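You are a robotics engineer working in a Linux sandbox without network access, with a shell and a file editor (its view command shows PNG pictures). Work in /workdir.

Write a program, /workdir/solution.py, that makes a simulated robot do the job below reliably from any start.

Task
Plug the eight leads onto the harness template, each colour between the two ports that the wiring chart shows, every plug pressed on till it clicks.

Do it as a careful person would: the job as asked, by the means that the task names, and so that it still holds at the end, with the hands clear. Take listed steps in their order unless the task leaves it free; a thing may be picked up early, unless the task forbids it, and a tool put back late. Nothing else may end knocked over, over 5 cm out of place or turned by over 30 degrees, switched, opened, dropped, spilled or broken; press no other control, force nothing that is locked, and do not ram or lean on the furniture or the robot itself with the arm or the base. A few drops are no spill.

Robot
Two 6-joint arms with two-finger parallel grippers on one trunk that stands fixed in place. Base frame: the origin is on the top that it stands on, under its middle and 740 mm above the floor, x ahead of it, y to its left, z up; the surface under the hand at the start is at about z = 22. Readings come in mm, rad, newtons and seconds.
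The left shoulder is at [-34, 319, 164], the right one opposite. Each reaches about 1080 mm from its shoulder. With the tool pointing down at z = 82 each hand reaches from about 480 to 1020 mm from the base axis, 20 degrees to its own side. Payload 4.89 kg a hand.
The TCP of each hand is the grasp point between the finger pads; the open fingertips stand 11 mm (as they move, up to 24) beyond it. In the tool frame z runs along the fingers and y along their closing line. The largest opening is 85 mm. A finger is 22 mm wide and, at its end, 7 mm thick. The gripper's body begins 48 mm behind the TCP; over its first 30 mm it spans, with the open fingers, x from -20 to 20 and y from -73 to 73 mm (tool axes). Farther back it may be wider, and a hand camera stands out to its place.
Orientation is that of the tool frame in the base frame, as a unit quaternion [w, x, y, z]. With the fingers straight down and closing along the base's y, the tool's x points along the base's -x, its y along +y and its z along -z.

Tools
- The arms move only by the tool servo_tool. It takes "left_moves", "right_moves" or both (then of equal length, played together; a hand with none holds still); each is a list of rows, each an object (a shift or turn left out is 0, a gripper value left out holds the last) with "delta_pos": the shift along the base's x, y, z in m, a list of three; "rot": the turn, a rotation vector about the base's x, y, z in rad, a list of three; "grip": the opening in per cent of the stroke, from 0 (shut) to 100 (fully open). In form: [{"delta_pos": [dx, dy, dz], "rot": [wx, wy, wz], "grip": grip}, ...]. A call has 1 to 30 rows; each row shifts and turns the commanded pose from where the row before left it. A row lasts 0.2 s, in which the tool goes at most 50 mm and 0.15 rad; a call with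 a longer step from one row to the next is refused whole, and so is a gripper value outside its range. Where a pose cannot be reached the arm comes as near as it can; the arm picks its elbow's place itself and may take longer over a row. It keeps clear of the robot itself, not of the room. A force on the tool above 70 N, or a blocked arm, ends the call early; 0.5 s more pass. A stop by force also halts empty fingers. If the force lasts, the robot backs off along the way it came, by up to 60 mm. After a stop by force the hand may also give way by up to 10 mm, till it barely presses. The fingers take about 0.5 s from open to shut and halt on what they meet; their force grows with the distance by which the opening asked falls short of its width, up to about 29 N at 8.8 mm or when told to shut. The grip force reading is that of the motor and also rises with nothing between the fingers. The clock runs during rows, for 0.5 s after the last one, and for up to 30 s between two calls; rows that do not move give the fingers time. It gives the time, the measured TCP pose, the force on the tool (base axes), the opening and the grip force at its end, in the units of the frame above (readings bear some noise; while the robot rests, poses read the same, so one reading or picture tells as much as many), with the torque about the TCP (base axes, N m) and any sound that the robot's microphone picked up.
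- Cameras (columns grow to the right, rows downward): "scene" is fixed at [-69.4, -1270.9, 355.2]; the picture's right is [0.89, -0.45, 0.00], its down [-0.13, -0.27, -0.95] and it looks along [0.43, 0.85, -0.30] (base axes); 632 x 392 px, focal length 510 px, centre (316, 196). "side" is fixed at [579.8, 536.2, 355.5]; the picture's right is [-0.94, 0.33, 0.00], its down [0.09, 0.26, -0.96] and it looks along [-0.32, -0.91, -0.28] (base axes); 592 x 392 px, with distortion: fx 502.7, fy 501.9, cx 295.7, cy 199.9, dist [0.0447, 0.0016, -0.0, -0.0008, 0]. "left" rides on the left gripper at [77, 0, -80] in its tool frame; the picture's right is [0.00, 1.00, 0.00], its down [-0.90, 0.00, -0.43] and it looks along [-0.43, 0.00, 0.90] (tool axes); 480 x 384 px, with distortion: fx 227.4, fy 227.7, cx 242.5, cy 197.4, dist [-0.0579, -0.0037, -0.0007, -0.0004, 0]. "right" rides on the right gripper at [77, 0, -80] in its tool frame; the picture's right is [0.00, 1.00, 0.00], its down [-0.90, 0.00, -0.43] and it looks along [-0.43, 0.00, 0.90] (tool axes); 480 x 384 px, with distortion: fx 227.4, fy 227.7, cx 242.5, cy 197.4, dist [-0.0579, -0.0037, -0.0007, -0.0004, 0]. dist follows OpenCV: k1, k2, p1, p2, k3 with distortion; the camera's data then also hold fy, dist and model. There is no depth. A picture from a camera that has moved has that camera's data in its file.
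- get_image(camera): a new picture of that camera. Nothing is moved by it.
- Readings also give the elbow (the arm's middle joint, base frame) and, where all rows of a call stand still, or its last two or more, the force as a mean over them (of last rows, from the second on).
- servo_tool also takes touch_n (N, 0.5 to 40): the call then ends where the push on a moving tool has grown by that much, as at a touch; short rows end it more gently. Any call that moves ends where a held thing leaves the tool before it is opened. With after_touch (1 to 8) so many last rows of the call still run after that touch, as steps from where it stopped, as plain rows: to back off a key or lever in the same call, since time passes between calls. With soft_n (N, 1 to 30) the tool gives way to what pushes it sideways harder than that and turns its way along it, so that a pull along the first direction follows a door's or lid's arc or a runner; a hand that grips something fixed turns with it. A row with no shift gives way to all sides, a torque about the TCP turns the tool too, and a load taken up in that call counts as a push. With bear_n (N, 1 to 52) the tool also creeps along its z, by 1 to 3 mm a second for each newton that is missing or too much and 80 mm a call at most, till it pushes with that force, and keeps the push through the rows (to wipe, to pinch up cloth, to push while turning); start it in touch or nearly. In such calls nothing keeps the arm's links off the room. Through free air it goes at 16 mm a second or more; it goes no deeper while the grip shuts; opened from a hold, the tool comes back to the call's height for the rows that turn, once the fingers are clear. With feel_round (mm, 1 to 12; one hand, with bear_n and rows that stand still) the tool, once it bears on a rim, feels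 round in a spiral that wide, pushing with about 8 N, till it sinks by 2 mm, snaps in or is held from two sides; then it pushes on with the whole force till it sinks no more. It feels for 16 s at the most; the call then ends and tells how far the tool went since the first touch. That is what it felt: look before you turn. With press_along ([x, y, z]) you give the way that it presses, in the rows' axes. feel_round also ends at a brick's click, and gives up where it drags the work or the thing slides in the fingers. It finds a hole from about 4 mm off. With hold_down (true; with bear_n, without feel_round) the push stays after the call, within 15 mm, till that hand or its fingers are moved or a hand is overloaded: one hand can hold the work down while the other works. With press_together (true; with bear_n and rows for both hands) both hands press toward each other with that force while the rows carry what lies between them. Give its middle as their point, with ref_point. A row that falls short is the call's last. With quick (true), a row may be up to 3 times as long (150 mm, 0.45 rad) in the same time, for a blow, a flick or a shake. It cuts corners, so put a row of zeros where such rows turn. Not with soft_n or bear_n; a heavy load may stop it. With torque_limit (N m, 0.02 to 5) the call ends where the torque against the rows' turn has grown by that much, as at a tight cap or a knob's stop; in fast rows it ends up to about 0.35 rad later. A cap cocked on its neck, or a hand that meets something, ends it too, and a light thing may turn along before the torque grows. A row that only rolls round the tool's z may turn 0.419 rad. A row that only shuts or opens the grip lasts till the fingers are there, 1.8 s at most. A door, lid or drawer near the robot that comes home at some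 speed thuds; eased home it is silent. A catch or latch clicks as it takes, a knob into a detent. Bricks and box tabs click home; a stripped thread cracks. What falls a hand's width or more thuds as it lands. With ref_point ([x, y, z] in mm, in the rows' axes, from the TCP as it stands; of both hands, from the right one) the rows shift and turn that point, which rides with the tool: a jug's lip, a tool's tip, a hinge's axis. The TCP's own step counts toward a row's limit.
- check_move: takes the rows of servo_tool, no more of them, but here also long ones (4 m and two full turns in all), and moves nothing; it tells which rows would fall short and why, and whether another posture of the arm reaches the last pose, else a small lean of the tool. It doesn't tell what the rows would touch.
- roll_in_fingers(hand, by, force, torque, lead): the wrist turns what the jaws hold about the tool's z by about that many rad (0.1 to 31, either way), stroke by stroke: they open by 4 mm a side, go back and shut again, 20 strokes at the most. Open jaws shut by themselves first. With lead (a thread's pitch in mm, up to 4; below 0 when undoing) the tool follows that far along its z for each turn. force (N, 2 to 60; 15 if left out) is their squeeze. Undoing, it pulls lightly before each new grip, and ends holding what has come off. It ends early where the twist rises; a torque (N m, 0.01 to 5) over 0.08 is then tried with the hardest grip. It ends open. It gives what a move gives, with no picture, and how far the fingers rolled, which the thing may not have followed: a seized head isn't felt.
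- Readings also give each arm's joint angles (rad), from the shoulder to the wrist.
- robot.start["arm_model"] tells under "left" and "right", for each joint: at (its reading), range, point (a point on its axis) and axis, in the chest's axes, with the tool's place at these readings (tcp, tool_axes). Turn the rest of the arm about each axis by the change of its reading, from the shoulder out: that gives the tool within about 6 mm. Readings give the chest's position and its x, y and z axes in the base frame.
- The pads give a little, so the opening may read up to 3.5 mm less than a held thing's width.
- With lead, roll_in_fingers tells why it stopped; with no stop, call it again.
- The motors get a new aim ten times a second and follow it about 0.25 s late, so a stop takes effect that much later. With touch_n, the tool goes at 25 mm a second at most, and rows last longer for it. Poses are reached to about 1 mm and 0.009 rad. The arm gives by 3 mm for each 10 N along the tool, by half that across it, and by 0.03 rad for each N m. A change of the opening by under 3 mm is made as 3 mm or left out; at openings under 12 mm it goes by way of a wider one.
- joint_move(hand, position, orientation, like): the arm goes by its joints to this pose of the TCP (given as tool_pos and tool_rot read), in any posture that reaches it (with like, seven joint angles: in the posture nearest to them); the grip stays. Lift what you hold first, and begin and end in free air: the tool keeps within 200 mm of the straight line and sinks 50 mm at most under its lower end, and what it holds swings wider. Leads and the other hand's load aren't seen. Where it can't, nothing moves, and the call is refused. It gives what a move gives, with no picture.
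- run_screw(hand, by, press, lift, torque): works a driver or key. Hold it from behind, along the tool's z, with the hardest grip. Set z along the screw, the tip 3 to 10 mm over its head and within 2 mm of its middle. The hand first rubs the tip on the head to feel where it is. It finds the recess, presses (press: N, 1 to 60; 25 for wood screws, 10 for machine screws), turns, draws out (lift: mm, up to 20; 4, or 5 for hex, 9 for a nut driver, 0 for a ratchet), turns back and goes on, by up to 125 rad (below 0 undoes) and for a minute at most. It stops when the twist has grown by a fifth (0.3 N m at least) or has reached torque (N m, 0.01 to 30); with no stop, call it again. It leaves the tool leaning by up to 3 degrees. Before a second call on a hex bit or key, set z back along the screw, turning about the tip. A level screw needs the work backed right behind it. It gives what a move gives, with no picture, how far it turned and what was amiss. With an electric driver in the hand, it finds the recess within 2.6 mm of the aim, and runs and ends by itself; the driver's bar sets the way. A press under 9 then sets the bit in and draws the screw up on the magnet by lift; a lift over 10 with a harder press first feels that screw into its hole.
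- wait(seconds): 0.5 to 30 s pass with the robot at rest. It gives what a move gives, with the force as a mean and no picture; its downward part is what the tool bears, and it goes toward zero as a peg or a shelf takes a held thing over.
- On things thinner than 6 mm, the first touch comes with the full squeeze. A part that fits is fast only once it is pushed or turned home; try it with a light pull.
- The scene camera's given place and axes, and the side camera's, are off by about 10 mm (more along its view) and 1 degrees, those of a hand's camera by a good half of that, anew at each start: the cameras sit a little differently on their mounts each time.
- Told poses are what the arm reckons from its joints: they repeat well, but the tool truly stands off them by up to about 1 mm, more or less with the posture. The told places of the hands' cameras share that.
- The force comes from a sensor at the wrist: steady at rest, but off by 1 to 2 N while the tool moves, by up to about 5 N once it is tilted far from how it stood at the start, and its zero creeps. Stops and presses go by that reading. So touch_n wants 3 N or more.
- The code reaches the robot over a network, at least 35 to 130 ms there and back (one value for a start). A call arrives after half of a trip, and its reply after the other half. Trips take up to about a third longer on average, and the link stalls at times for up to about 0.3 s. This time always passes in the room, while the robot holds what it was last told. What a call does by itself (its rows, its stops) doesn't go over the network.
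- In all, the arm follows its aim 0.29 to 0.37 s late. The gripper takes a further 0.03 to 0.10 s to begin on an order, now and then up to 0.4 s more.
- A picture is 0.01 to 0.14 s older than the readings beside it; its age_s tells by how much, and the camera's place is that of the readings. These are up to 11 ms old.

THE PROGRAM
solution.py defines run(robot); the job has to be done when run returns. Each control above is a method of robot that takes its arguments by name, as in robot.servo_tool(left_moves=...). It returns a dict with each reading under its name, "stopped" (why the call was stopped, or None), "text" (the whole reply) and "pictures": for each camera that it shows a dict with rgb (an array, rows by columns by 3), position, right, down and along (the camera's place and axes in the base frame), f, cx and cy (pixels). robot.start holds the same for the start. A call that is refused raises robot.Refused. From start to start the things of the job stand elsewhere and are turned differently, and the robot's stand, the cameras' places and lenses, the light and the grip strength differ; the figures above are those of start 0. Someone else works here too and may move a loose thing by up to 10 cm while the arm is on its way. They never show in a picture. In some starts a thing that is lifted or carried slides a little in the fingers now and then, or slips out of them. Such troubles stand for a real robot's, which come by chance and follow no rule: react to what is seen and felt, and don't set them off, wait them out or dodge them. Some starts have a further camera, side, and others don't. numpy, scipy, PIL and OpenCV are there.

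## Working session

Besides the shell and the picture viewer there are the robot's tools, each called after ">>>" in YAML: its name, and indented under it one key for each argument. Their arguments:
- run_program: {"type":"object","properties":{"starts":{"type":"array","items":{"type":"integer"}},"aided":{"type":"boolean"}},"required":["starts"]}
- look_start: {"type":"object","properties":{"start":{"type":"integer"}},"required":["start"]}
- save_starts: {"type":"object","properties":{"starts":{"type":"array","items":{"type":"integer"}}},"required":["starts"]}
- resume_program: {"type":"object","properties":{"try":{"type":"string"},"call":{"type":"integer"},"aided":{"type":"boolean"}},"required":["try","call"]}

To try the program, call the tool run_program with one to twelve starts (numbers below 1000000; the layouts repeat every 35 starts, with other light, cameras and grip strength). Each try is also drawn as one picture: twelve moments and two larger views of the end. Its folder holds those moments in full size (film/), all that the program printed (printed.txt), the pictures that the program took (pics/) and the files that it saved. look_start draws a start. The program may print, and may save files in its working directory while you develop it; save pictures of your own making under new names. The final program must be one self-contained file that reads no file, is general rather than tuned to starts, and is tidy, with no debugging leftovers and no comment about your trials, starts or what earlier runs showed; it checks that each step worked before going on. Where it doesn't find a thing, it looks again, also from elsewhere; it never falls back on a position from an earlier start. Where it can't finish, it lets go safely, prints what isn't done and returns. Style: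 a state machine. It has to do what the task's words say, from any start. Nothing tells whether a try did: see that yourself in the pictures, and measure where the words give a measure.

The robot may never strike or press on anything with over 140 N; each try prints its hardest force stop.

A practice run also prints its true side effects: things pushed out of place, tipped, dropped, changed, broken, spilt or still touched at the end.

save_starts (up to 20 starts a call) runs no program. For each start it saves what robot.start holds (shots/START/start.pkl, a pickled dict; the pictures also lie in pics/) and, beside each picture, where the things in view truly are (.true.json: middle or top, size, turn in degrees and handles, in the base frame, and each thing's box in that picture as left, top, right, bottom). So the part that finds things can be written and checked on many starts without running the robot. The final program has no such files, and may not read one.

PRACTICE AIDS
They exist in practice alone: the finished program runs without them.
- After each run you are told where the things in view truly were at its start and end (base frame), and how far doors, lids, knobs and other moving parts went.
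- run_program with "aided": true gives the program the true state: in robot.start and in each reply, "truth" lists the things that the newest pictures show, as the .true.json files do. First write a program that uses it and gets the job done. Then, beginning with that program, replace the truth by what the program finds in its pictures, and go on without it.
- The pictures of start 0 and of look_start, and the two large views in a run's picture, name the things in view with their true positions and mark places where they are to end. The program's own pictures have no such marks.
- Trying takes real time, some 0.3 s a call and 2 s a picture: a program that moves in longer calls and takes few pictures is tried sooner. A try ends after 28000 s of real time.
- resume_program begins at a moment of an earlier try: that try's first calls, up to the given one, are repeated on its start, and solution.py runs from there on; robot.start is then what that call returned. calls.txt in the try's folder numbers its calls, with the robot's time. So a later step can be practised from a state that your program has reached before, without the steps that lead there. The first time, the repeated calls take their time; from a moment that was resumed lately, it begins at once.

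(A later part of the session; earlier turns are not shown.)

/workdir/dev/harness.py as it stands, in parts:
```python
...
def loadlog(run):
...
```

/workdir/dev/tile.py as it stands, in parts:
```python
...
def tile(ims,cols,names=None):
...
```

```bash
cd /workdir; cat dev/parts/p7_job.py; cat dev/harness.py dev/build.py dev/ed.py dev/t12.py solution.py
```

```text
# ---------------------------------------------------------------- the job

class State(Enum):
    MAKE_ROOM = auto()
    FIND_TEMPLATE = auto()
    READ_CHART = auto()
    SURVEY = auto()
    CHOOSE = auto()
    LOCATE = auto()
    PICK = auto()
    SET_ASIDE = auto()
    LAY_OUT = auto()
    BRING = auto()
    PLUG_IN = auto()
    PRESS = auto()
    RECOVER = auto()
    FINISH = auto()
    DONE = auto()


class Job:
    """The state machine: each state is the method of its name, and gives the next state."""

    def __init__(self, robot):
        self.robot, self.hand = robot, Hand(robot)
        self.eyes, self.room = Eyes(self.hand), self.hand.room
        self.leads, self.lead = [], None
        self.plug = self.grasp = self.plan = None

    def run(self):
        state = State.MAKE_ROOM
        while state is not State.DONE:
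            try:
                self.robot.note("==", state.name, self.lead and self.lead.colour)  #D
                state = getattr(self, state.name.lower())()
            except (Stuck, self.robot.Refused) as trouble:
                self.robot.note("!!", state.name, self.lead and self.lead.colour, str(trouble)[:150], show=True)  #D
                state = State.FINISH if state is State.RECOVER or not self.lead else State.RECOVER

    # -------------------------------------------------------- getting to know the bench

    def make_room(self):
        """Takes the left hand up and out of the right arm's way."""
        shift = (PARKED - self.robot.start["left_tool_pos"]) / 1000
        count = int(np.linalg.norm(shift) / 0.048) + 1
        self.robot.servo_tool(left_moves=[{"delta_pos": list(shift / count)}] * count)
        return State.FIND_TEMPLATE

    def find_template(self):
        self.eyes.find_board()
        self.robot.keep("cal", (self.eyes.board, self.hand.mount, self.eyes.balance))  #D
        return State.READ_CHART

    def read_chart(self):
        self.eyes.find_wiring()
        for colour, names in self.eyes.wiring.items():
            self.leads.append(Lead(colour, {name: on_board(self.eyes.board, [*PORTS[name], DISC_TOP - BOARD_TOP])
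                                            for name in names}))
        self.map_things()
        return State.SURVEY

    def survey(self):
        self.eyes.survey()
        e = self.eyes; self.robot.keep("survey", (e.bench.copy(), e.bare.copy(), dict(e.loose), self.room.layers["clutter"][1] < 0, e.chart))  #D
        return State.CHOOSE

    def map_things(self, but=None):
        """Puts the pins and the plugs into the room's maps, but for the plug at that place."""
        self.room.put_posts("pins", PIN_TOP, 3, [lead.ports[p] for lead in self.leads for p in lead.free_ports])
        self.room.put_posts("seated", DISC_TOP + HEIGHT, RADIUS,
                            [lead.ports[p] for lead in self.leads for p in lead.seated])
        self.room.put_posts("loose", HEIGHT, RADIUS + 2, [p for places in self.eyes.loose.values() for p in places
                                                          if but is None or np.linalg.norm((p - but)[:2]) > 9])

    # -------------------------------------------------------- one plug

    def choose(self):
        """Goes on with a lead that is half done, else takes one whose cord can keep off the free pins."""
        options = []
        for lead in self.leads:
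            pins = np.array([other.ports[p] for other in self.leads if other is not lead for p in other.free_ports]
                            + [UP * 1000])
            for side in [lead.side] if lead.seated else [1, -1]:
                clear = np.linalg.norm(lead.bow(side)[:, None] - pins, axis=-1).min()
                if lead.free_ports and lead.setbacks < PATIENCE:
                    options.append((-100 * len(lead.seated) + 4 * lead.setbacks - min(clear, 36) - clear / 500, side, lead))
        if not options:
            return State.FINISH
        _, side, self.lead = min(options, key=lambda option: option[0])
        self.lead.side = side
        return State.LOCATE

    def plan_for(self, plug):
        lead = self.lead
        self.map_things(but=plug.middle)
        grasps = across_grasps(self.hand, plug, 0.0)
        plans = [plan_seating(self.hand, lead, plug, grasps, port) for port in lead.free_ports]
        plans = [plan for plan in plans if plan]
        if plans and not lead.seated:
            elbow_room = self.eyes.elbow_room(lead.colour)
            for plan in plans:
                plan.spot, cost = resting_spot(self.hand, elbow_room, lead.ports[plan.port], lead.length - 35,
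                                               plan.yaw + plan.grasp.stub)
                plan.cost += cost
        return min(plans, key=lambda plan: plan.cost, default=None)

    def locate(self):
        """Finds the lead's loose plugs, looks closely at them and plans for the handiest."""
        lead, eyes, found = self.lead, self.eyes, []
        if eyes.loose[lead.colour]:
            eyes.glance(np.mean(eyes.loose[lead.colour], 0))
        if not eyes.loose[lead.colour]:
            eyes.survey()
        self.map_things()
        for place in sorted(eyes.loose[lead.colour], key=lambda p: -min(self.room.gap(p[None], ("loose",))[0], 60)):
            plug = eyes.examine(lead.colour, place)
            self.robot.exam(lead.colour, place, plug)  #D
            if plug is None or plug.match < 0.5:
                eyes.loose[lead.colour] = [p for p in eyes.loose[lead.colour] if p is not place]
                continue
            plan = self.plan_for(plug)
            found.append((plan.cost if plan else 100, plug, plan))
            if lead.seated or plan and plan.grasp.cost < 3:
                break
        if not found:
            raise Stuck("no plug of that colour is in sight")
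        _, self.plug, self.plan = min(found, key=lambda option: option[0])
        self.map_things(but=self.plug.middle)
        grasps = [self.plan.grasp] if self.plan else loose_grasps(self.hand, self.plug, 0.0)
        if not grasps:
            raise Stuck("the fingers cannot get at the plug")
        self.grasp = grasps[0]
        self.robot.plan(self)  #D
        return State.PICK

    def check_hold(self):
        if self.hand.width < RADIUS:
            raise Stuck("the fingers are empty")

    def pick(self):
        hand, grasp = self.hand, self.grasp
        hand.travel(shifted(grasp.pose, 35 * UP), opening=grasp.opening, lowest=60, rest=2)
        if hand.move(grasp.pose, speed=25, touch_n=6) and hand.pose[2] > grasp.pose[2] + 2.5:
            raise Stuck("the fingers met something on their way down")
        hand.grip(0)
        self.check_hold()
        self.robot.snap("gripped", self)  #D
        self.eyes.loose[self.lead.colour] = []
        self.map_things()
        inward = unit((self.lead.anchor - hand.pose[:3]) * [1, 1, 0]) if self.lead.seated else 0
        self.pull(shifted(hand.pose, 12 * UP), shifted(hand.pose, 45 * UP + 8 * inward))
        self.robot.snap("lifted", self)  #D
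        if not self.plan:
            return State.SET_ASIDE
        return State.BRING if self.lead.seated else State.LAY_OUT

    def pull(self, *way):
        """Carries the plug gently along a way on which its cord may catch."""
        if self.hand.move(*way, touch_n=7):
            raise Stuck("the cord is caught")
        self.check_hold()

    def set_aside(self):
        raise Stuck("no way to seat it from here")

    def lay_out(self):
        """Lifts the whole lead, lets its other plug down on the bench and brings the held one over its pin."""
        hand, grasp, plan, lead = self.hand, self.grasp, self.plan, self.lead
        port = lead.ports[plan.port]
        hover = grasp.over(port + UP * HOVER, plan.yaw)
        turn = wrap(heading(plan.spot - port) - plan.yaw - grasp.stub)
        for share in (1, 0.7, 0.4, 0):
            yaw = plan.yaw + share * turn
            over = plan.spot - OVERHANG * level(yaw + grasp.stub)
            high, low = (grasp.over(over + UP * (lead.length + rise), yaw) for rise in (60, -5))
            way = [low, np.r_[(low[:3] + hover[:3]) / 2, low[3:]], shifted(hover, 15 * UP), hover]
            if hand.margin(hand.steps([high] + way, 100), RELEASE).min() > 1:
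                break
        else:
            way = None
        outward = unit((hand.pose[:3] - self.eyes.board[:3]) * [1, 1, 0])
        clear = shifted(hand.pose, 30 * outward + 40 * UP)
        if hand.margin(clear, RELEASE)[0] > 2:
            self.pull(clear)
        first, *rest = hand.route(high, RELEASE, lowest=high[2])
        self.pull(first)
        hand.move(*rest or [first], speed=130, rest=3)
        self.check_hold()
        self.robot.snap("hanging", self)  #D
        hand.move(low, speed=60, rest=3)
        hand.move(*way[1:] if way else hand.route(hover, RELEASE), speed=60, rest=2)
        self.eyes.loose[lead.colour] = [plan.spot + UP * 11]
        return State.PLUG_IN

    def bring(self):
        """Swings the second plug over to its pin, high enough for the cord to clear the template."""
        hand, grasp, plan, lead = self.hand, self.grasp, self.plan, self.lead
        port, anchor, radius = lead.ports[plan.port], lead.anchor, 0.85 * lead.length
        out = unit((hand.pose[:3] - anchor) * [1, 1, 0])
        rise = np.sqrt(radius ** 2 - lead.span @ lead.span)
        raised = grasp.over(anchor + radius * (0.75 * out + 0.6 * UP), hand.pose[3])
        above, hover = (grasp.over(port + UP * height, plan.yaw) for height in (rise, HOVER))
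        for goal in (raised, above, hover):
            if goal is hover or hand.margin(goal, RELEASE)[0] > 5:
                tether = max(lead.length - 5, np.linalg.norm(hand.pose[:3] - anchor) + 5)
                self.pull(*hand.route(goal, RELEASE, allowed=lambda poses: np.linalg.norm(poses[:, :3] - anchor, axis=1).max() < tether))
        hand.move(hover, rest=2)
        return State.PLUG_IN

    def mouth(self):
        tip, axes = self.hand.measured()
        return tip + axes @ self.grasp.mouth

    def plug_in(self):
        """Feels the plug onto its pin, pushes as hard as the fingers hold, and lets go."""
        hand, grasp, plan, lead = self.hand, self.grasp, self.plan, self.lead
        port = lead.ports[plan.port]
        self.check_hold()
        self.robot.snap("hover", self)  #D
        hand.heard = ""
        hand.move(grasp.over(port + UP * (PIN_TOP - DISC_TOP + 4), plan.yaw), speed=25, touch_n=5)
        hand.send([{}] * 3, bear_n=12, feel_round=4, press_along=[0, 0, -1])
        self.robot.note("felt", self.mouth() - port, hand.reply["text"].split("\n")[0][:0], hand.heard)  #D
        self.robot.snap("felt", self)  #D
        hand.grip(RELEASE)
        self.robot.snap("released", self)  #D
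        return State.PRESS

    def press(self):
        """Presses on the plug's top with the shut fingers, step by step, till it clicks."""
        hand, plan, lead = self.hand, self.plan, self.lead
        port = lead.ports[plan.port]
        top = port + UP * HEIGHT
        hand.move(shifted(hand.pose, 32 * UP), speed=60)
        if "snap" not in hand.heard:
            options = np.array([(*top, yaw, pitch) for pitch in (0, 15, -15, 25, -25, 35, -35, 45)
                                for yaw in np.r_[hand.pose[3], hand.arm.bearing(top) + np.arange(-160, 161, 20)]])
            options[:, :3] += tool_axes(options)[:, :, 0] * FINGER_HALF_WIDTH * np.sign(options[:, 4:])
            room = np.minimum(hand.margin(options, 0), hand.margin(options + [0, 0, 20, 0, 0], 0))
            pose = options[np.argmin(abs(options[:, 4]) + abs(options[:, 3] - hand.pose[3]) / 15 + 1000 * (room < 4))]
            hand.travel(shifted(pose, 15 * UP), opening=0, rest=2)
            hand.move(shifted(pose, -2 * UP), speed=12, touch_n=5)
            self.robot.note("top", hand.pose[2] - pose[2])  #D
            peak = 0
            while "snap" not in hand.heard and abs(hand.force[2]) < 52 and hand.pose[2] > pose[2] - 22:
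                peak = hand.force[2]  #D
                hand.move(shifted(hand.pose, -2.5 * UP), speed=12)
            self.robot.note("pressed", peak, hand.force, hand.measured()[0] - pose[:3])  #D
            hand.move(shifted(pose, 30 * UP), speed=60, rest=1)
        if "snap" not in hand.heard:
            self.eyes.loose[lead.colour].append(top)
            raise Stuck("the plug did not click")
        lead.seated[plan.port] = plan.yaw + self.grasp.stub
        if not lead.free_ports:
            self.eyes.loose[lead.colour] = []
            self.eyes.bare |= cv2.dilate(self.eyes.cords[lead.colour].astype(np.uint8), disc(8)).astype(bool) & self.eyes.bench
        self.map_things()
        return State.CHOOSE

    def recover(self):
        hand = self.hand
        self.lead.setbacks += 1
        self.robot.snap("trouble", self)  #D
        hand.follow()
        hand.grip(max(RELEASE, hand.width))
        hand.move(shifted(hand.pose, UP * max(100 - hand.pose[2], 10)), speed=60, rest=1)
        return State.CHOOSE

    def finish(self):
        self.hand.travel(np.r_[self.eyes.board[:3] + [20, 0, 170], 0, 15], opening=STROKE, lowest=120, rest=1)
        self.robot.snap("end", self)  #D
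        for lead in self.leads:
            for port in lead.free_ports:
                print(f"Not done: the {lead.colour} lead at {port}.")
        return State.DONE


def run(robot):
    Job(robot).run()
import pickle,time,sys,traceback,numpy as np
np.set_printoptions(suppress=True,precision=1,linewidth=220)
def desc(f):
    hd=lambda v:np.degrees(np.arctan2(v[1],v[0]))
    return 'none' if f is None else '%s t%.0f top%.0f stub%.0f/%.0f m%.2f %s'%(f.middle,f.tilt,hd(f.axis),hd(f.stub),np.degrees(np.arcsin(f.stub[2])),f.match,getattr(f,'results',[])[:3])
class Proxy:
    def __init__(s,robot):
        s._r=robot; s.start=robot.start; s.Refused=robot.Refused; s.n=0; s.log=[]; s.truth=robot.start.get('truth'); s.clock=0; s.f=open('trace.txt','w'); s.last=robot.start
    def __getattr__(s,name):
        def call(**k):
            s.n+=1; r=getattr(s._r,name)(**k); s.clock=r.get('clock',s.clock)
            if name=='get_image':
                s.truth=r.get('truth'); d=r['pictures'][k['camera']]; d['call']=s.n; d['cam']=k['camera']
                s.log.append(('pic',s.n,{a:b for a,b in d.items() if a!='rgb'},s.truth,{a:b for a,b in s.last.items() if a.startswith('right')}))
                print(s.n,'pic',file=s.f,flush=True)
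            elif 'right_tool_pos' in r:
                s.last=r
                extra=[l[:300] for l in r['text'].split('\n') if not l.startswith(('left','right','chest','clock','stopped'))]
                print(s.n,r['clock'],len(k.get('right_moves',[])),{a:b for a,b in k.items() if 'moves' not in a} or '',r['right_tool_pos'],'F',r.get('right_mean force',r['right_contact_force']),'M',r['right_moment'],'op',r['right_opening'],r['right_grasp_force'],(r['stopped'] or '').replace('the force on the tool changed by as much as was asked','TOUCH').split('; the commanded')[0],extra or '',file=s.f,flush=True)
            return r
        return call
    def note(s,*a,show=False):
        t=' '.join(str(round(float(x),2)) if isinstance(x,(float,np.floating)) else str(x) for x in a)
        print('#',t,file=s.f,flush=True)
        if show: print(t,flush=True); s.save()
    def keep(s,tag,obj): s.log.append((tag,s.n,obj))
    def pics(s,n=1): return [e[1] for e in s.log if e[0]=='pic'][-n:]
    def exam(s,c,p,f):
        if f is not None: f.patches=None; f.results=[(round(r[0]),round(r[1].tilt)) for r in sorted(f.results,key=lambda r:r[0])]
        s.keep('exam',(c,p,s.pics(3),f)); s.note('exam',c,p,desc(f))
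    def plan(s,j):
        g,p=j.grasp,j.plan; s.keep('plan',(j.lead.colour,j.plug,g,p))
        s.note('plan',j.lead.colour,'grasp',g.pose,'op',g.opening,'beta',g.pitch,'stub',g.stub,'cost',g.cost,*(('port',p.port,'yaw',p.yaw,'astray',(p.yaw+g.stub-j.lead.stub_wish(p.port)+180)%360-180,'cost',p.cost,'spot',p.spot) if p else ()))
    def snap(s,tag,j):
        j.hand.look(); s.keep('snap',(tag,j.lead and j.lead.colour,s.n,j.grasp,j.plan)); s.note('snap',tag,s.n)
    def plugs(s,c): return [t for t in s.truth or [] if t['name']==c+' plug']
    def save(s): pickle.dump(s.log,open('log.pkl','wb'))
def guarded(fn):
    def run(robot):
        R=Proxy(robot); t0=time.time(); c0=time.process_time()
        try: fn(R)
        except Exception: 
            t=traceback.format_exc(); print(t[-700:]); print(t,file=R.f,flush=True)
        R.note('real',round(time.time()-t0),'cpu',round(time.process_time()-c0),'sim',R.clock); R.save()
    return run
def loadlog(run):
    import cv2
    L=pickle.load(open(run+'/log.pkl','rb'))
    import glob,os
    files=sorted((f for f in glob.glob(run+'/pics/*_right.png') if int(os.path.basename(f).split('_')[0])>0),key=lambda f:int(os.path.basename(f).split('_')[0]))
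    ents=[e for e in L if e[0]=='pic' and e[2]['cam']=='right']
    files=files[len(files)-len(ents):] if len(files)>len(ents) else files
    idx={e[1]:(e,f) for e,f in zip(ents,files)}
    class Pics(dict):
        order=[e[1] for e in ents]
        def __missing__(s,n):
            e,f=idx[n]; d=dict(e[2]); d['rgb']=cv2.imread(f)[:,:,::-1].copy(); d['truth']=e[3]; d['state']=e[4]; d['file']=f; s[n]=d; return d
    return L,Pics()
def park(R):
    d=(np.array([400,400,380])-R.start['left_tool_pos'])/1000; n=int(np.linalg.norm(d)/.048)+1
    return R.servo_tool(left_moves=[{'delta_pos':list(d/n)}]*n)
import glob,sys
def source(): return ''.join(open(f).read() for f in sorted(glob.glob('/workdir/dev/parts/p*.py')))
if __name__=='__main__':
    open('/workdir/dev/core.py','w').write(source())
def sub(f,a,b):
    f='/workdir/dev/parts/'+f if not f.startswith('/') else f
    import glob
    f=glob.glob(f+'*')[0] if not f.endswith('.py') else f
    s=open(f).read(); assert s.count(a)==1,(f,a,s.count(a)); open(f,'w').write(s.replace(a,b))
from viz import *
from harness import loadlog
import pickle,sys
def world(s,run):
    st=pickle.load(open(f'../shots/{s%35}/start.pkl','rb'))
    class R: start=st
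    L,P=loadlog(run)
    board,mount,balance=[e for e in L if e[0]=='cal'][0][2]
    bench,bare,loose,clutter,chart=[e for e in L if e[0]=='survey'][0][2]
    H=Hand(R); E=Eyes(H); H.mount=mount; E.board=board; E.balance=balance; H.room.put_board(board); H.room.put('clutter',50.,clutter); H.room.planes=[chart_solid(chart)]
    E.bench,E.bare,E.loose,E.chart=bench,bare,loose,chart
    return H,E,L,P
def why(H,pose,op):
    poses=pose[None]; slack,own,balls=H.arm.solve(poses); local=hand_points(op); pts=poses[:,None,:3]+local@np.swapaxes(tool_axes(poses),1,2)
    al=np.clip(-local[:,2]*.06-1,0,8); d={'joint':(slack[0]-.06)*100,'own':own[0],'bench':(np.where(local[:,2]<-20,pts[...,2],300*pts[...,2])-al).min()}
    pl=H.room.planes; H.room.planes=[]
    for n in H.room.layers: d[n]=min((H.room.gap(pts,set(H.room.layers)-{n})-al).min(),H.room.gap(balls,set(H.room.layers)-{n}).min()-68)
    H.room.planes=pl; d['chart']=min((H.room.gap(pts,set(H.room.layers))-al).min(),H.room.gap(balls,set(H.room.layers)).min()-68); d['wb']=balls[...,2].min()-68
    return {k:round(float(v)) for k,v in d.items() if v<=0.5}
if __name__=='__main__':
  ims=[]
  for s in (0,2,5,11,12,14,16,17,19):
    H,E,L,P=world(s,f'../runs/013_start{s}')
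    al=[p for c in COLOURS for p in E.loose[c]]
    for e in L:
        if e[0]=='exam':
            c,p,ns=e[2]; f=fit_plug([View(P[n],H.mount) for n in ns],E.balance,p,c,0.)
            if f is None or f.tilt<60: continue
            H.room.put_posts('loose',21,10,[q for q in al if np.linalg.norm(q-p)>6])
            top=heading(f.axis); b=H.arm.bearing(f.middle); out=[]
            for dy,pitch in ((180,-30),(0,55)):
                g=hold_across(f,0.,b+wrap(top+dy-b),pitch)
                out.append((why(H,g.pose,g.opening),why(H,shifted(g.over(f.at(13)*[1,1,0],g.pose[3]),UP),g.opening)) if g else None)
            print(s,c,f.middle[:2].round(),round(top),*out)
        if e[0]=='try':
            for n in e[2][3]: ims.append(cv2.resize(P[n]['rgb'][170:300,177:307,::-1],None,fx=1.6,fy=1.6,interpolation=cv2.INTER_CUBIC))
            v=View(P[e[2][4][0]],H.mount); q=v.project(e[2][5].middle).astype(int); ims.append(cv2.resize(cv2.getRectSubPix(v.rgb,(104,104),tuple(map(float,q)))[:,:,::-1],None,fx=2,fy=2,interpolation=cv2.INTER_CUBIC))
  cv2.imwrite('a.png',tile(ims,6))
import os; os.environ['OMP_NUM_THREADS']=os.environ['OPENBLAS_NUM_THREADS']='1'
import sys; sys.path.insert(0,'/workdir/dev')
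import core, harness
run=harness.guarded(core.run)
```

```bash
cd /workdir/runs; ls; for s in 0 7 14; do echo "=== $s"; sed -n '/== CHOOSE/,$p' 014_start$s/trace.txt | grep -v ' pic$' | cut -c1-230 | head -90; done | head -200
```

```text
002_start1
003_start0
004_start0
005_start0
006_start0
007_start0
008_start0
009_start0
010_start0
010_start1
010_start11
010_start12
010_start14
010_start16
010_start17
010_start19
010_start2
010_start4
010_start5
010_start7
011_start0
011_start4
011_start5
011_start7
012_start0
012_start12
012_start16
012_start3
012_start4
012_start6
013_start0
013_start11
013_start12
013_start14
013_start16
013_start17
013_start19
013_start2
013_start5
014_start0
014_start14
014_start7
=== 0
# == CHOOSE None
# == LOCATE red
30 46.7 12  [364.9, -257.6, 165.4] F [-0.7, -1.3, -0.5] M [0.18, -0.1, -0.03] op 85.1 0.0  
32 48.4 4  [449.3, -287.7, 81.6] F [-0.5, -0.8, -0.6] M [0.11, -0.05, 0.0] op 85.1 0.1  
34 50.3 5  [518.9, -160.1, 82.1] F [-0.6, -0.6, -0.6] M [0.09, -0.08, 0.0] op 85.1 0.0  
36 51.7 3  [450.4, -146.6, 64.5] F [-0.4, -0.3, -0.6] M [0.05, -0.06, 0.02] op 85.1 0.1  
# exam red [ 395.8 -175.5   11. ] [ 397.3 -174.7    9.2] t92 top-96 stub175/28 m0.89 [(151, 92), (151, 92), (344, 3)]
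38 53.9 4  [355.1, -157.9, 81.6] F [-0.2, -0.1, -1.7] M [0.05, 0.02, 0.01] op 85.1 0.1  
40 55.2 3  [287.3, -147.2, 64.5] F [-0.4, -0.8, 0.1] M [0.13, -0.07, 0.01] op 85.1 0.1  
42 56.8 4  [243.3, -271.7, 95.5] F [-0.1, -0.2, -0.6] M [0.03, 0.0, 0.01] op 85.1 0.0  
# exam red [ 232.5 -182.8   11. ] [ 232.3 -182.     8.4] t92 top11 stub100/44 m0.81 [(281, 92), (343, 90), (484, 2)]
# plan red grasp [ 397.3 -174.7    9.2   83.9  -32.3] op 36.0 beta 60.0 stub 61.68 cost 10.77 port preamp 9v yaw -151.58 astray -12.0 cost 12.71 spot [ 378. -652.    0.]
# == PICK red
44 61.3 16  [395.8, -188.0, 65.0] F [-0.4, -0.68, -0.19] M [0.05, -0.02, 0.04] op 36.0 0.1  
45 63.5 8 {'touch_n': 6} [395.4, -187.9, 29.8] F [0.1, -1.1, 0.4] M [0.08, 0.05, 0.08] op 36.0 0.1  
46 64.6 1  [395.6, -187.9, 30.0] F [-0.11, -1.36, 0.55] M [0.11, -0.01, 0.06] op 15.8 28.7  
# snap gripped 47
48 67.1 2 {'touch_n': 7} [395.4, -187.9, 75.1] F [0.0, -0.9, -0.3] M [0.08, 0.01, 0.05] op 15.8 28.6  
# snap lifted 49
# == LAY_OUT red
50 69.8 2 {'touch_n': 7} [399.5, -157.8, 115.4] F [-0.7, -1.3, -1.1] M [0.19, -0.07, 0.0] op 15.8 28.7  
51 80.1 16 {'touch_n': 7} [394.0, -383.0, 199.1] F [-0.1, -0.3, -0.4] M [0.06, 0.0, 0.01] op 15.5 28.9  
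52 91.0 16 {'touch_n': 7} [359.7, -625.5, 268.7] F [-0.1, 0.9, 0.3] M [-0.17, 0.12, -0.05] op 15.5 28.4  
53 92.4 4  [359.7, -625.5, 268.6] F [0.05, 0.85, 0.3] M [-0.15, 0.1, -0.02] op 15.5 28.7  
# snap hanging 54
55 94.9 9  [360.0, -624.7, 203.1] F [-0.17, 0.11, 0.84] M [-0.14, 0.15, 0.02] op 15.5 28.9  
56 98.4 14  [332.4, -548.5, 87.0] F [-0.72, 0.87, 0.52] M [-0.16, 0.06, -0.07] op 15.5 28.9  
# == PLUG_IN red
# snap hover 57
58 100.1 5 {'touch_n': 5} [332.0, -549.5, 62.3] F [0.6, 0.7, 1.9] M [-0.22, 0.28, 0.03] op 15.5 28.3  
59 108.0 3 {'bear_n': 12, 'feel_round': 4, 'press_along': [0, 0, -1]} [329.4, -545.2, 60.5] F [-0.02, 0.46, 8.99] M [-0.07, -0.02, -0.01] op 0.0 22.1 stopped in row 3 (right hand): the held thing left the tool ['the right tool wen
# felt [-3.2  4.4  9.9]  
# snap felt 60
61 109.1 1  [329.4, -545.2, 60.4] F [0.13, 0.56, -0.39] M [-0.06, -0.02, 0.01] op 26.1 0.1  
# snap released 62
# == PRESS red
63 110.4 3  [329.5, -544.8, 92.7] F [-0.5, 0.6, 0.4] M [-0.12, 0.04, -0.05] op 26.1 0.1  
64 113.1 10  [351.0, -539.8, 85.9] F [-1.23, -0.96, 0.12] M [0.14, -0.22, 0.03] op 0.0 23.4  
65 115.3 8 {'touch_n': 5} [350.6, -539.7, 68.5] F [-1.1, -0.6, 0.0] M [0.08, -0.16, 0.03] op 0.0 23.1  
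# top -2.0
66 116.4 2  [350.7, -539.8, 66.5] F [-0.9, 1.1, -0.4] M [-0.15, -0.13, 0.02] op 0.0 23.0  
67 117.5 2  [350.8, -539.8, 64.6] F [0.0, -0.2, -0.5] M [0.03, 0.0, 0.03] op 0.0 22.8  
68 118.5 2  [350.8, -539.7, 62.3] F [-0.3, -0.4, -0.1] M [0.07, -0.05, 0.03] op 0.0 22.6  
69 119.6 2  [350.8, -539.6, 59.1] F [-0.6, -0.3, 0.5] M [0.05, -0.1, 0.02] op 0.0 23.4  
70 120.6 2  [350.9, -539.7, 58.4] F [-1.5, 0.3, 4.2] M [0.08, -0.1, 0.02] op 0.0 23.9  
71 121.7 2  [350.9, -539.7, 58.4] F [-3.2, 2.2, 12.4] M [0.12, -0.03, 0.02] op 0.0 23.4  
72 122.8 2  [350.9, -539.7, 58.4] F [-4.6, 3.8, 18.4] M [0.07, -0.01, 0.02] op 0.0 23.0  
73 123.8 2  [350.9, -539.7, 58.4] F [-5.7, 4.8, 23.8] M [0.12, 0.03, 0.03] op 0.0 23.0  
# pressed 18.4 [-5.7  4.8 23.8] [ -0.1  -0.2 -12.4]
74 125.7 6  [350.5, -539.5, 101.7] F [-0.4, 0.0, -0.3] M [0.0, -0.06, 0.0] op 0.0 22.8  
# !! PRESS red the plug did not click
# == RECOVER red
# snap trouble 75
76 126.8 1  [350.4, -539.4, 101.6] F [-0.53, -0.13, -0.3] M [0.02, -0.04, 0.01] op 26.1 0.2  
77 128.0 3  [350.7, -539.2, 124.2] F [0.0, -0.8, -0.1] M [0.11, -0.01, 0.0] op 26.1 0.0  
# == CHOOSE red
# == LOCATE white
78 130.7 10  [315.2, -158.0, 180.0] F [-1.0, -1.1, -0.1] M [0.16, -0.14, 0.02] op 85.1 0.1  
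80 132.6 5  [340.6, -98.2, 82.1] F [-0.3, -1.3, -0.2] M [0.17, -0.06, 0.03] op 85.1 0.1  
82 134.4 5  [484.9, -81.6, 80.9] F [-0.6, -0.1, -0.2] M [0.0, -0.09, 0.0] op 85.1 0.1  
84 136.1 5  [351.4, -28.8, 64.9] F [-0.4, -0.6, -0.8] M [0.08, -0.07, 0.03] op 85.1 0.0  
# exam white [405.3  10.5  11. ] none
# !! LOCATE white no plug of that colour is in sight
# == RECOVER white
# snap trouble 86
# !! RECOVER white 100.11764705882354 is not a number from 0 to 100
# == FINISH white
88 139.5 13  [396.7, -383.5, 215.6] F [-0.8, -0.2, -1.3] M [0.02, -0.06, 0.02] op 85.1 0.0  
# snap end 89
# real 177 cpu 10 sim 139.5
=== 7
# == CHOOSE None
# == LOCATE white
30 48.2 15  [352.5, -112.5, 165.2] F [-0.6, -0.4, 0.2] M [0.07, -0.09, -0.04] op 85.1 0.0  
32 50.1 4  [271.2, -103.0, 71.1] F [-0.2, -0.7, 1.3] M [0.08, -0.07, -0.05] op 85.1 0.1  
34 51.7 4  [213.8, -10.5, 82.1] F [-0.5, -0.9, 0.4] M [0.14, -0.07, -0.04] op 85.1 0.1  
36 53.5 5  [190.5, -176.4, 80.8] F [-0.8, 0.3, 0.7] M [-0.03, -0.1, -0.01] op 85.1 0.1  
# exam white [151.9 -84.3  11. ] [154.5 -84.   12.5] t1 top-158 stub24/1 m0.94 [(66, 1), (178, 89), (178, 89)]
# plan white grasp [154.6 -84.    5.   23.9  -0.9] op 30.0 beta -0.0 stub -0.0 cost -0.0 port switch n yaw 75.36 astray 0.0 cost 0.1 spot [348. -76.   0.]
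# == PICK white
38 56.8 7  [154.2, -84.5, 64.4] F [-0.71, 0.48, -0.08] M [0.0, -0.11, -0.02] op 30.1 0.0  
39 59.1 8 {'touch_n': 6} [154.7, -84.6, 29.5] F [-0.6, -0.5, 0.2] M [0.09, -0.09, -0.01] op 30.1 0.1  
40 60.1 1  [154.7, -84.6, 29.5] F [-0.56, -0.34, 0.49] M [0.11, -0.11, -0.01] op 16.0 38.9  
# snap gripped 41
42 62.7 2 {'touch_n': 7} [154.5, -84.9, 74.8] F [-0.1, -0.6, 0.1] M [0.09, 0.0, -0.04] op 16.0 38.8  
# snap lifted 43
# == LAY_OUT white
44 65.5 2 {'touch_n': 7} [136.8, -60.8, 114.5] F [0.3, -0.5, -0.9] M [0.06, 0.06, -0.02] op 16.0 38.9  
45 77.2 9 {'touch_n': 7} [349.1, -113.8, 281.9] F [-1.1, 0.5, -0.6] M [-0.07, -0.13, 0.0] op 16.0 38.9  
46 78.6 4  [348.9, -113.8, 281.8] F [-0.96, 0.32, -0.7] M [0.01, -0.13, 0.0] op 16.0 39.1  
# snap hanging 47
48 81.2 9  [349.4, -112.8, 217.2] F [-0.91, 0.42, -0.29] M [-0.06, -0.19, -0.02] op 16.0 38.5  
49 85.7 19  [351.8, -230.7, 91.1] F [-0.69, -0.28, 0.28] M [0.05, -0.12, 0.0] op 16.0 38.6  
# == PLUG_IN white
# snap hover 50
51 87.4 5 {'touch_n': 5} [352.1, -230.8, 67.9] F [-0.1, -0.4, 0.7] M [0.05, 0.01, 0.0] op 16.0 39.3  
52 97.2 3 {'bear_n': 12, 'feel_round': 4, 'press_along': [0, 0, -1]} [351.0, -227.6, 60.3] F [-0.17, -0.54, 8.02] M [0.02, -0.07, -0.02] op 16.0 38.7 stopped in row 3 (right hand): it sank and bears again, or is held from two side
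# felt [-0.9  2.8  4.7]  
# snap felt 53
54 98.4 1  [351.0, -227.6, 60.3] F [-0.25, -0.25, -0.05] M [0.05, -0.05, -0.01] op 25.6 0.0  
# snap released 55
# == PRESS white
56 99.7 3  [351.1, -227.7, 92.2] F [-0.2, -0.3, -0.2] M [0.05, 0.0, -0.01] op 25.6 0.1  
57 101.0 3  [351.8, -230.7, 86.1] F [-0.64, 0.28, 0.06] M [-0.05, -0.09, 0.0] op 0.0 31.4  
58 103.1 8 {'touch_n': 5} [351.9, -231.0, 75.0] F [-0.1, 0.3, 1.9] M [-0.05, 0.01, 0.0] op 0.0 31.7 stopped in row 7 (right hand): TOUCH 
# top 3.91
59 104.2 2  [352.2, -231.0, 74.9] F [-0.4, -0.1, 6.8] M [-0.02, 0.09, -0.01] op 0.0 28.5  
60 105.3 2  [352.5, -230.9, 75.0] F [-1.5, -0.8, 12.5] M [-0.02, 0.14, -0.01] op 0.0 31.4  
61 106.3 2  [352.8, -230.8, 71.8] F [-1.6, -0.3, 11.8] M [-0.01, 0.04, 0.01] op 0.0 31.1  ['heard: snap']
# pressed 12.5 [-1.6 -0.3 11.8] [ 0.6 -0.2  0.7]
62 107.8 4  [351.5, -230.5, 101.7] F [-0.3, 0.0, -0.7] M [-0.01, -0.02, 0.0] op 0.0 31.6  
# == CHOOSE white
# == LOCATE white
63 109.7 6  [368.7, -51.7, 179.9] F [-1.0, -0.3, 0.3] M [0.05, -0.15, -0.04] op 85.1 0.1  
65 111.7 5  [392.0, 35.4, 70.8] F [-0.6, 0.3, 0.3] M [-0.03, -0.07, 0.07] op 85.1 0.0  
67 113.3 4  [292.9, -9.4, 81.8] F [-0.6, 1.2, -0.2] M [-0.16, -0.06, 0.03] op 85.1 0.1  
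69 115.1 5  [454.9, -53.2, 81.7] F [-0.4, -0.4, 0.0] M [0.06, -0.03, 0.01] op 85.1 0.1  
# exam white [360.7 -80.7  11. ] [360.4 -80.9   9.7] t89 top80 stub-12/65 m0.81 [(214, 89), (214, 89), (218, 89)]
# plan white grasp [360.4 -85.4  10.8  89.5  54.5] op 30.0 beta -35.0 stub -155.77 cost 6.13 port neck yaw -146.8 astray 0.0 cost 7.19 spot None
# == PICK white
71 118.4 8  [361.3, -65.4, 60.4] F [-0.33, 2.03, 0.77] M [-0.04, 0.02, 0.02] op 30.4 0.1  
72 120.7 8 {'touch_n': 6} [360.4, -65.4, 24.7] F [-0.3, 2.3, 0.4] M [-0.14, -0.04, 0.08] op 30.4 0.0  
73 121.8 1  [360.3, -65.4, 24.7] F [-0.17, 1.87, 0.53] M [-0.09, -0.02, 0.04] op 15.7 38.6  
# snap gripped 74
75 124.4 2 {'touch_n': 7} [359.1, -73.3, 69.2] F [-0.4, 1.9, 0.9] M [-0.03, -0.03, 0.08] op 15.7 38.9  
# snap lifted 76
# == BRING white
77 129.6 12 {'touch_n': 7} [358.5, -122.2, 164.8] F [-0.7, 0.1, 0.6] M [-0.07, -0.04, -0.1] op 15.7 39.2  
78 133.3 15 {'touch_n': 7} [382.2, -179.8, 180.1] F [0.0, 1.6, -0.9] M [-0.19, -0.04, -0.1] op 15.7 38.5  
79 137.9 15 {'touch_n': 7} [436.4, -248.7, 191.5] F [-3.3, 1.4, -3.3] M [-0.02, -0.14, 0.14] op 15.7 39.3 stopped in row 15 (right hand): TOUCH 
# !! BRING white the cord is caught
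# == RECOVER white
# snap trouble 80
81 140.0 1  [435.9, -249.1, 191.0] F [-1.13, 0.57, -0.07] M [-0.03, -0.15, 0.11] op 26.5 0.1  ['heard: thud']
82 141.1 2  [437.6, -248.0, 203.8] F [-0.6, 0.2, 0.8] M [0.02, -0.12, 0.06] op 26.5 0.1  
# == CHOOSE white
# == LOCATE white
83 145.8 20  [548.7, -71.7, 173.7] F [-0.9, -0.9, 0.3] M [0.12, -0.13, -0.04] op 85.1 0.0  
85 147.3 4  [408.1, -71.5, 173.1] F [-0.8, 0.0, 1.0] M [0.04, -0.11, 0.0] op 85.1 0.1  
87 148.9 4  [268.7, -72.3, 173.3] F [-0.4, 0.2, 0.4] M [-0.02, -0.05, 0.01] op 85.1 0.1  
89 151.5 9  [387.8, -386.5, 173.7] F [-0.5, 0.0, 0.8] M [-0.01, -0.09, -0.02] op 85.1 0.0  
91 154.1 9  [268.4, -701.3, 173.3] F [-0.5, 1.3, 0.8] M [-0.16, -0.07, 0.04] op 85.1 0.0  
93 155.7 4  [407.5, -701.4, 174.2] F [-0.7, 0.0, 1.1] M [0.01, -0.15, 0.0] op 85.1 0.0  
95 157.3 4  [548.0, -721.4, 173.0] F [-0.8, 0.0, -0.1] M [-0.01, -0.08, 0.04] op 85.1 0.1  
97 162.5 15  [519.8, -90.3, 67.0] F [-1.2, -0.5, 0.5] M [0.07, -0.17, -0.02] op 85.1 0.0  
99 164.7 7  [546.6, 43.1, 95.5] F [-0.4, -0.9, 0.4] M [0.13, -0.05, -0.01] op 85.1 0.1  
101 166.1 3  [473.1, 9.6, 82.8] F [-0.1, 0.4, 0.0] M [-0.01, -0.02, -0.01] op 85.1 0.0  
# exam white [448.   18.2  11. ] none
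103 167.7 4  [405.2, 10.2, 81.7] F [0.0, 0.2, 0.6] M [-0.02, -0.01, -0.02] op 85.1 0.1  
105 169.0 3  [338.4, 50.5, 95.6] F [0.4, -0.7, 0.1] M [0.11, 0.05, 0.01] op 85.1 0.0  
107 170.6 4  [283.9, -70.4, 65.1] F [-0.4, 0.5, -0.3] M [-0.04, -0.05, -0.01] op 85.1 0.1  
# exam white [282.5  15.6  11. ] none
109 173.6 11  [501.7, -228.6, 88.4] F [-0.1, -0.2, 0.3] M [0.0, -0.02, -0.01] op 85.1 0.0  
111 175.4 5  [496.8, -250.2, 89.0] F [-0.4, 0.7, 0.3] M [-0.09, -0.02, -0.06] op 85.1 0.0  
113 176.8 3  [521.8, -212.1, 106.3] F [-0.6, -0.6, 0.1] M [0.08, -0.09, -0.02] op 85.1 0.0  
# exam white [ 549.6 -186.    11. ] [ 554.8 -182.6   11.8] t130 top173 stub-135/36 m0.76 [(415, 130), (503, 90), (555, 88)]
# !! LOCATE white the fingers cannot get at the plug
# == RECOVER white
# snap trouble 115
# !! RECOVER white 100.11764705882354 is not a number from 0 to 100
# == FINISH white
=== 14
# == CHOOSE None
# == LOCATE white
30 49.8 15  [229.8, -138.4, 166.0] F [-0.7, 0.1, -0.4] M [-0.02, -0.1, 0.01] op 85.3 0.1  
32 51.7 4  [247.2, -149.8, 71.6] F [-1.1, 0.7, -0.1] M [-0.09, -0.13, 0.05] op 85.3 0.0  
34 53.5 5  [200.6, -90.7, 64.8] F [-0.3, -0.7, 1.2] M [0.11, -0.05, 0.0] op 85.3 0.0  
36 55.2 4  [127.1, -202.5, 95.6] F [-0.9, 0.1, 0.6] M [0.01, -0.13, 0.0] op 85.3 0.0  
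# exam white [ 130.  -128.1   11. ] [ 132.  -127.8   12.4] t1 top-108 stub69/1 m0.93 [(75, 1), (182, 90), (183, 90)]
# plan white grasp [ 132.1 -127.6    4.9   69.4   -1.4] op 30.0 beta -0.0 stub -0.0 cost -0.0 port switch n yaw 75.33 astray 0.0 cost 0.96 spot [ 390. -100.    0.]
# == PICK white
38 59.9 14  [132.2, -128.0, 63.8] F [-0.95, 0.28, -0.08] M [0.0, -0.11, 0.01] op 30.5 0.1  
39 62.2 7 {'touch_n': 6} [131.5, -128.1, 29.3] F [-0.8, -0.4, 0.1] M [0.07, -0.1, 0.02] op 30.5 0.1  
40 63.3 1  [131.5, -128.1, 29.4] F [-0.81, -0.46, 0.52] M [0.04, -0.09, 0.02] op 15.9 41.0  
# snap gripped 41
42 66.0 2 {'touch_n': 7} [131.3, -128.4, 74.4] F [-1.0, 0.3, -0.3] M [-0.01, -0.15, -0.01] op 15.9 41.3  
# snap lifted 43
# == LAY_OUT white
44 68.8 2 {'touch_n': 7} [114.0, -103.5, 114.4] F [0.0, -0.7, 0.0] M [0.1, -0.03, -0.01] op 15.9 40.9  
45 81.8 7 {'touch_n': 7} [369.6, -130.7, 282.7] F [-1.4, 0.5, -1.1] M [-0.07, -0.19, 0.0] op 15.9 41.0  
46 83.3 4  [369.4, -130.7, 282.6] F [-1.53, 0.43, -1.11] M [-0.06, -0.2, 0.01] op 15.9 40.9  
# snap hanging 47
48 85.9 9  [369.1, -130.7, 216.7] F [-0.56, 0.09, 0.18] M [-0.04, -0.1, 0.02] op 15.9 40.4  
49 90.6 20  [302.6, -229.3, 91.6] F [-0.87, 0.09, -0.16] M [-0.06, -0.13, 0.02] op 15.9 40.6  
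# == PLUG_IN white
# snap hover 50
51 92.4 5 {'touch_n': 5} [302.4, -230.4, 67.0] F [-0.8, 0.9, 1.3] M [-0.11, -0.1, 0.02] op 15.9 40.6  
52 98.0 3 {'bear_n': 12, 'feel_round': 4, 'press_along': [0, 0, -1]} [300.9, -228.2, 61.1] F [-2.34, 1.76, 7.55] M [0.11, -0.08, 0.02] op 15.9 40.6 stopped in row 3 (right hand): it sank and bears again, or is held from two sides 
# felt [-1.4  1.1  5.9]  
# snap felt 53
54 99.2 1  [300.9, -228.2, 61.1] F [-0.24, -0.75, -0.5] M [0.1, -0.02, 0.0] op 25.7 0.1  
# snap released 55
# == PRESS white
56 100.6 3  [300.8, -228.0, 93.6] F [-0.4, 0.1, -0.4] M [0.01, -0.05, -0.02] op 25.7 0.0  
57 101.9 3  [302.3, -229.7, 86.1] F [-1.22, 0.2, 0.37] M [-0.01, -0.18, 0.01] op 0.0 33.5  
58 103.8 8 {'touch_n': 5} [302.8, -229.9, 75.9] F [-0.4, 0.3, 1.5] M [-0.04, -0.06, 0.0] op 0.0 33.1 stopped in row 6 (right hand): TOUCH 
# top 5.21
59 104.9 2  [302.9, -230.0, 75.8] F [-1.7, -0.2, 6.7] M [-0.07, -0.01, 0.0] op 0.0 33.3  
60 106.0 2  [303.6, -230.0, 75.3] F [-2.1, -0.8, 13.6] M [-0.21, -0.01, 0.01] op 0.0 32.7  
```

View /workdir/start0/pics/000_side.png

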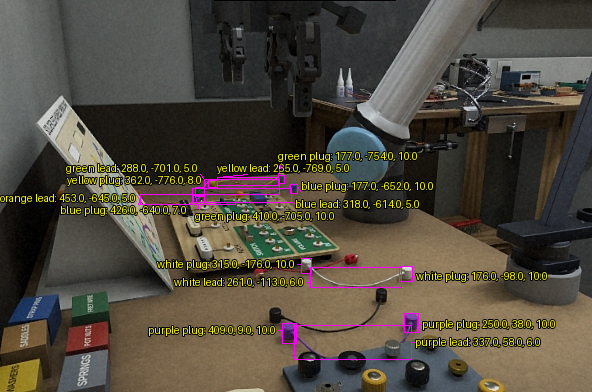

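```bash
cd /workdir/dev; cat tile.py viz.py; cat > snaps.py <<'E'
import sys,cv2,numpy as np
from harness import loadlog
from tile import tile
# usage: snaps.py run [tags] [colour] [crop]
run='../runs/'+sys.argv[1]; tags=sys.argv[2].split(',') if len(sys.argv)>2 and sys.argv[2]!='all' else None
cols=sys.argv[3].split(',') if len(sys.argv)>3 and sys.argv[3]!='all' else None
crop=len(sys.argv)>4
L,P=loadlog(run); ims=[]
for e in L:
    if e[0]=='snap':
        tag,c,n=e[2][:3]
        if tags and tag not in tags or cols and c not in cols: continue
        im=P[n]['rgb'][:,:,::-1].copy()
        if crop: im=cv2.resize(im[150:310,162:322],None,fx=1.6,fy=1.6,interpolation=cv2.INTER_CUBIC)
        cv2.putText(im,f'{n} {c} {tag}',(3,14),0,0.5,(0,255,255),1); ims.append(im)
cv2.imwrite('a.png',tile(ims,6 if crop else 3)); print(len(ims))
E
python snaps.py 014_start7
```

```text
import cv2,numpy as np,sys
# usage: tile.py out cols scale files...
def tile(ims,cols,names=None):
    h=max(i.shape[0] for i in ims); w=max(i.shape[1] for i in ims)
    out=[]
    for k,i in enumerate(ims):
        o=np.zeros((h,w,3),np.uint8); o[:i.shape[0],:i.shape[1]]=i
        if names: cv2.putText(o,str(names[k]),(4,16),0,0.5,(0,255,255),1)
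        out.append(o)
    while len(out)%cols: out.append(np.zeros((h,w,3),np.uint8))
    return np.vstack([np.hstack(out[i:i+cols]) for i in range(0,len(out),cols)])
if __name__=='__main__':
    sc=float(sys.argv[3]); fs=sys.argv[4:]
    ims=[cv2.resize(cv2.imread(f),None,fx=sc,fy=sc,interpolation=cv2.INTER_CUBIC if sc>=1 else cv2.INTER_AREA) for f in fs]
    cv2.imwrite(sys.argv[1],tile(ims,int(sys.argv[2]),[f.split('/')[-1] for f in fs]))
from core import *
from tile import tile
np.set_printoptions(suppress=True,precision=1,linewidth=200)
def draw_fit(plug,patches=None,which=('rgb','body'),z=3):
    out=[]
    for p in patches or plug.patches:
        keep=np.ones(p.body.shape,bool)
        b,c,_=[a.reshape(keep.shape) for a in p.outline(plug.middle[None],plug.axes[None],np.zeros(1),keep)]
        for w in which:
            im=np.clip(p.rgb[...,::-1]*(130/np.median(p.rgb[...,0])),0,255) if w=='rgb' else np.stack([p.body*255,p.body*255,np.maximum(p.metal,p.body)*255],-1)
            im=cv2.resize(im.astype(np.uint8),None,fx=z,fy=z,interpolation=cv2.INTER_CUBIC)
            for m,col in ((c,(255,255,0)),(b,(255,0,255))):
                cs,_=cv2.findContours((cv2.resize(m,None,fx=z,fy=z)>.5).astype(np.uint8),cv2.RETR_LIST,cv2.CHAIN_APPROX_NONE)
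                for cc in cs:
                    for q in cc[::3,0]: im[q[1],q[0]]=col
            out.append(im)
    return np.hstack(out)
11
```

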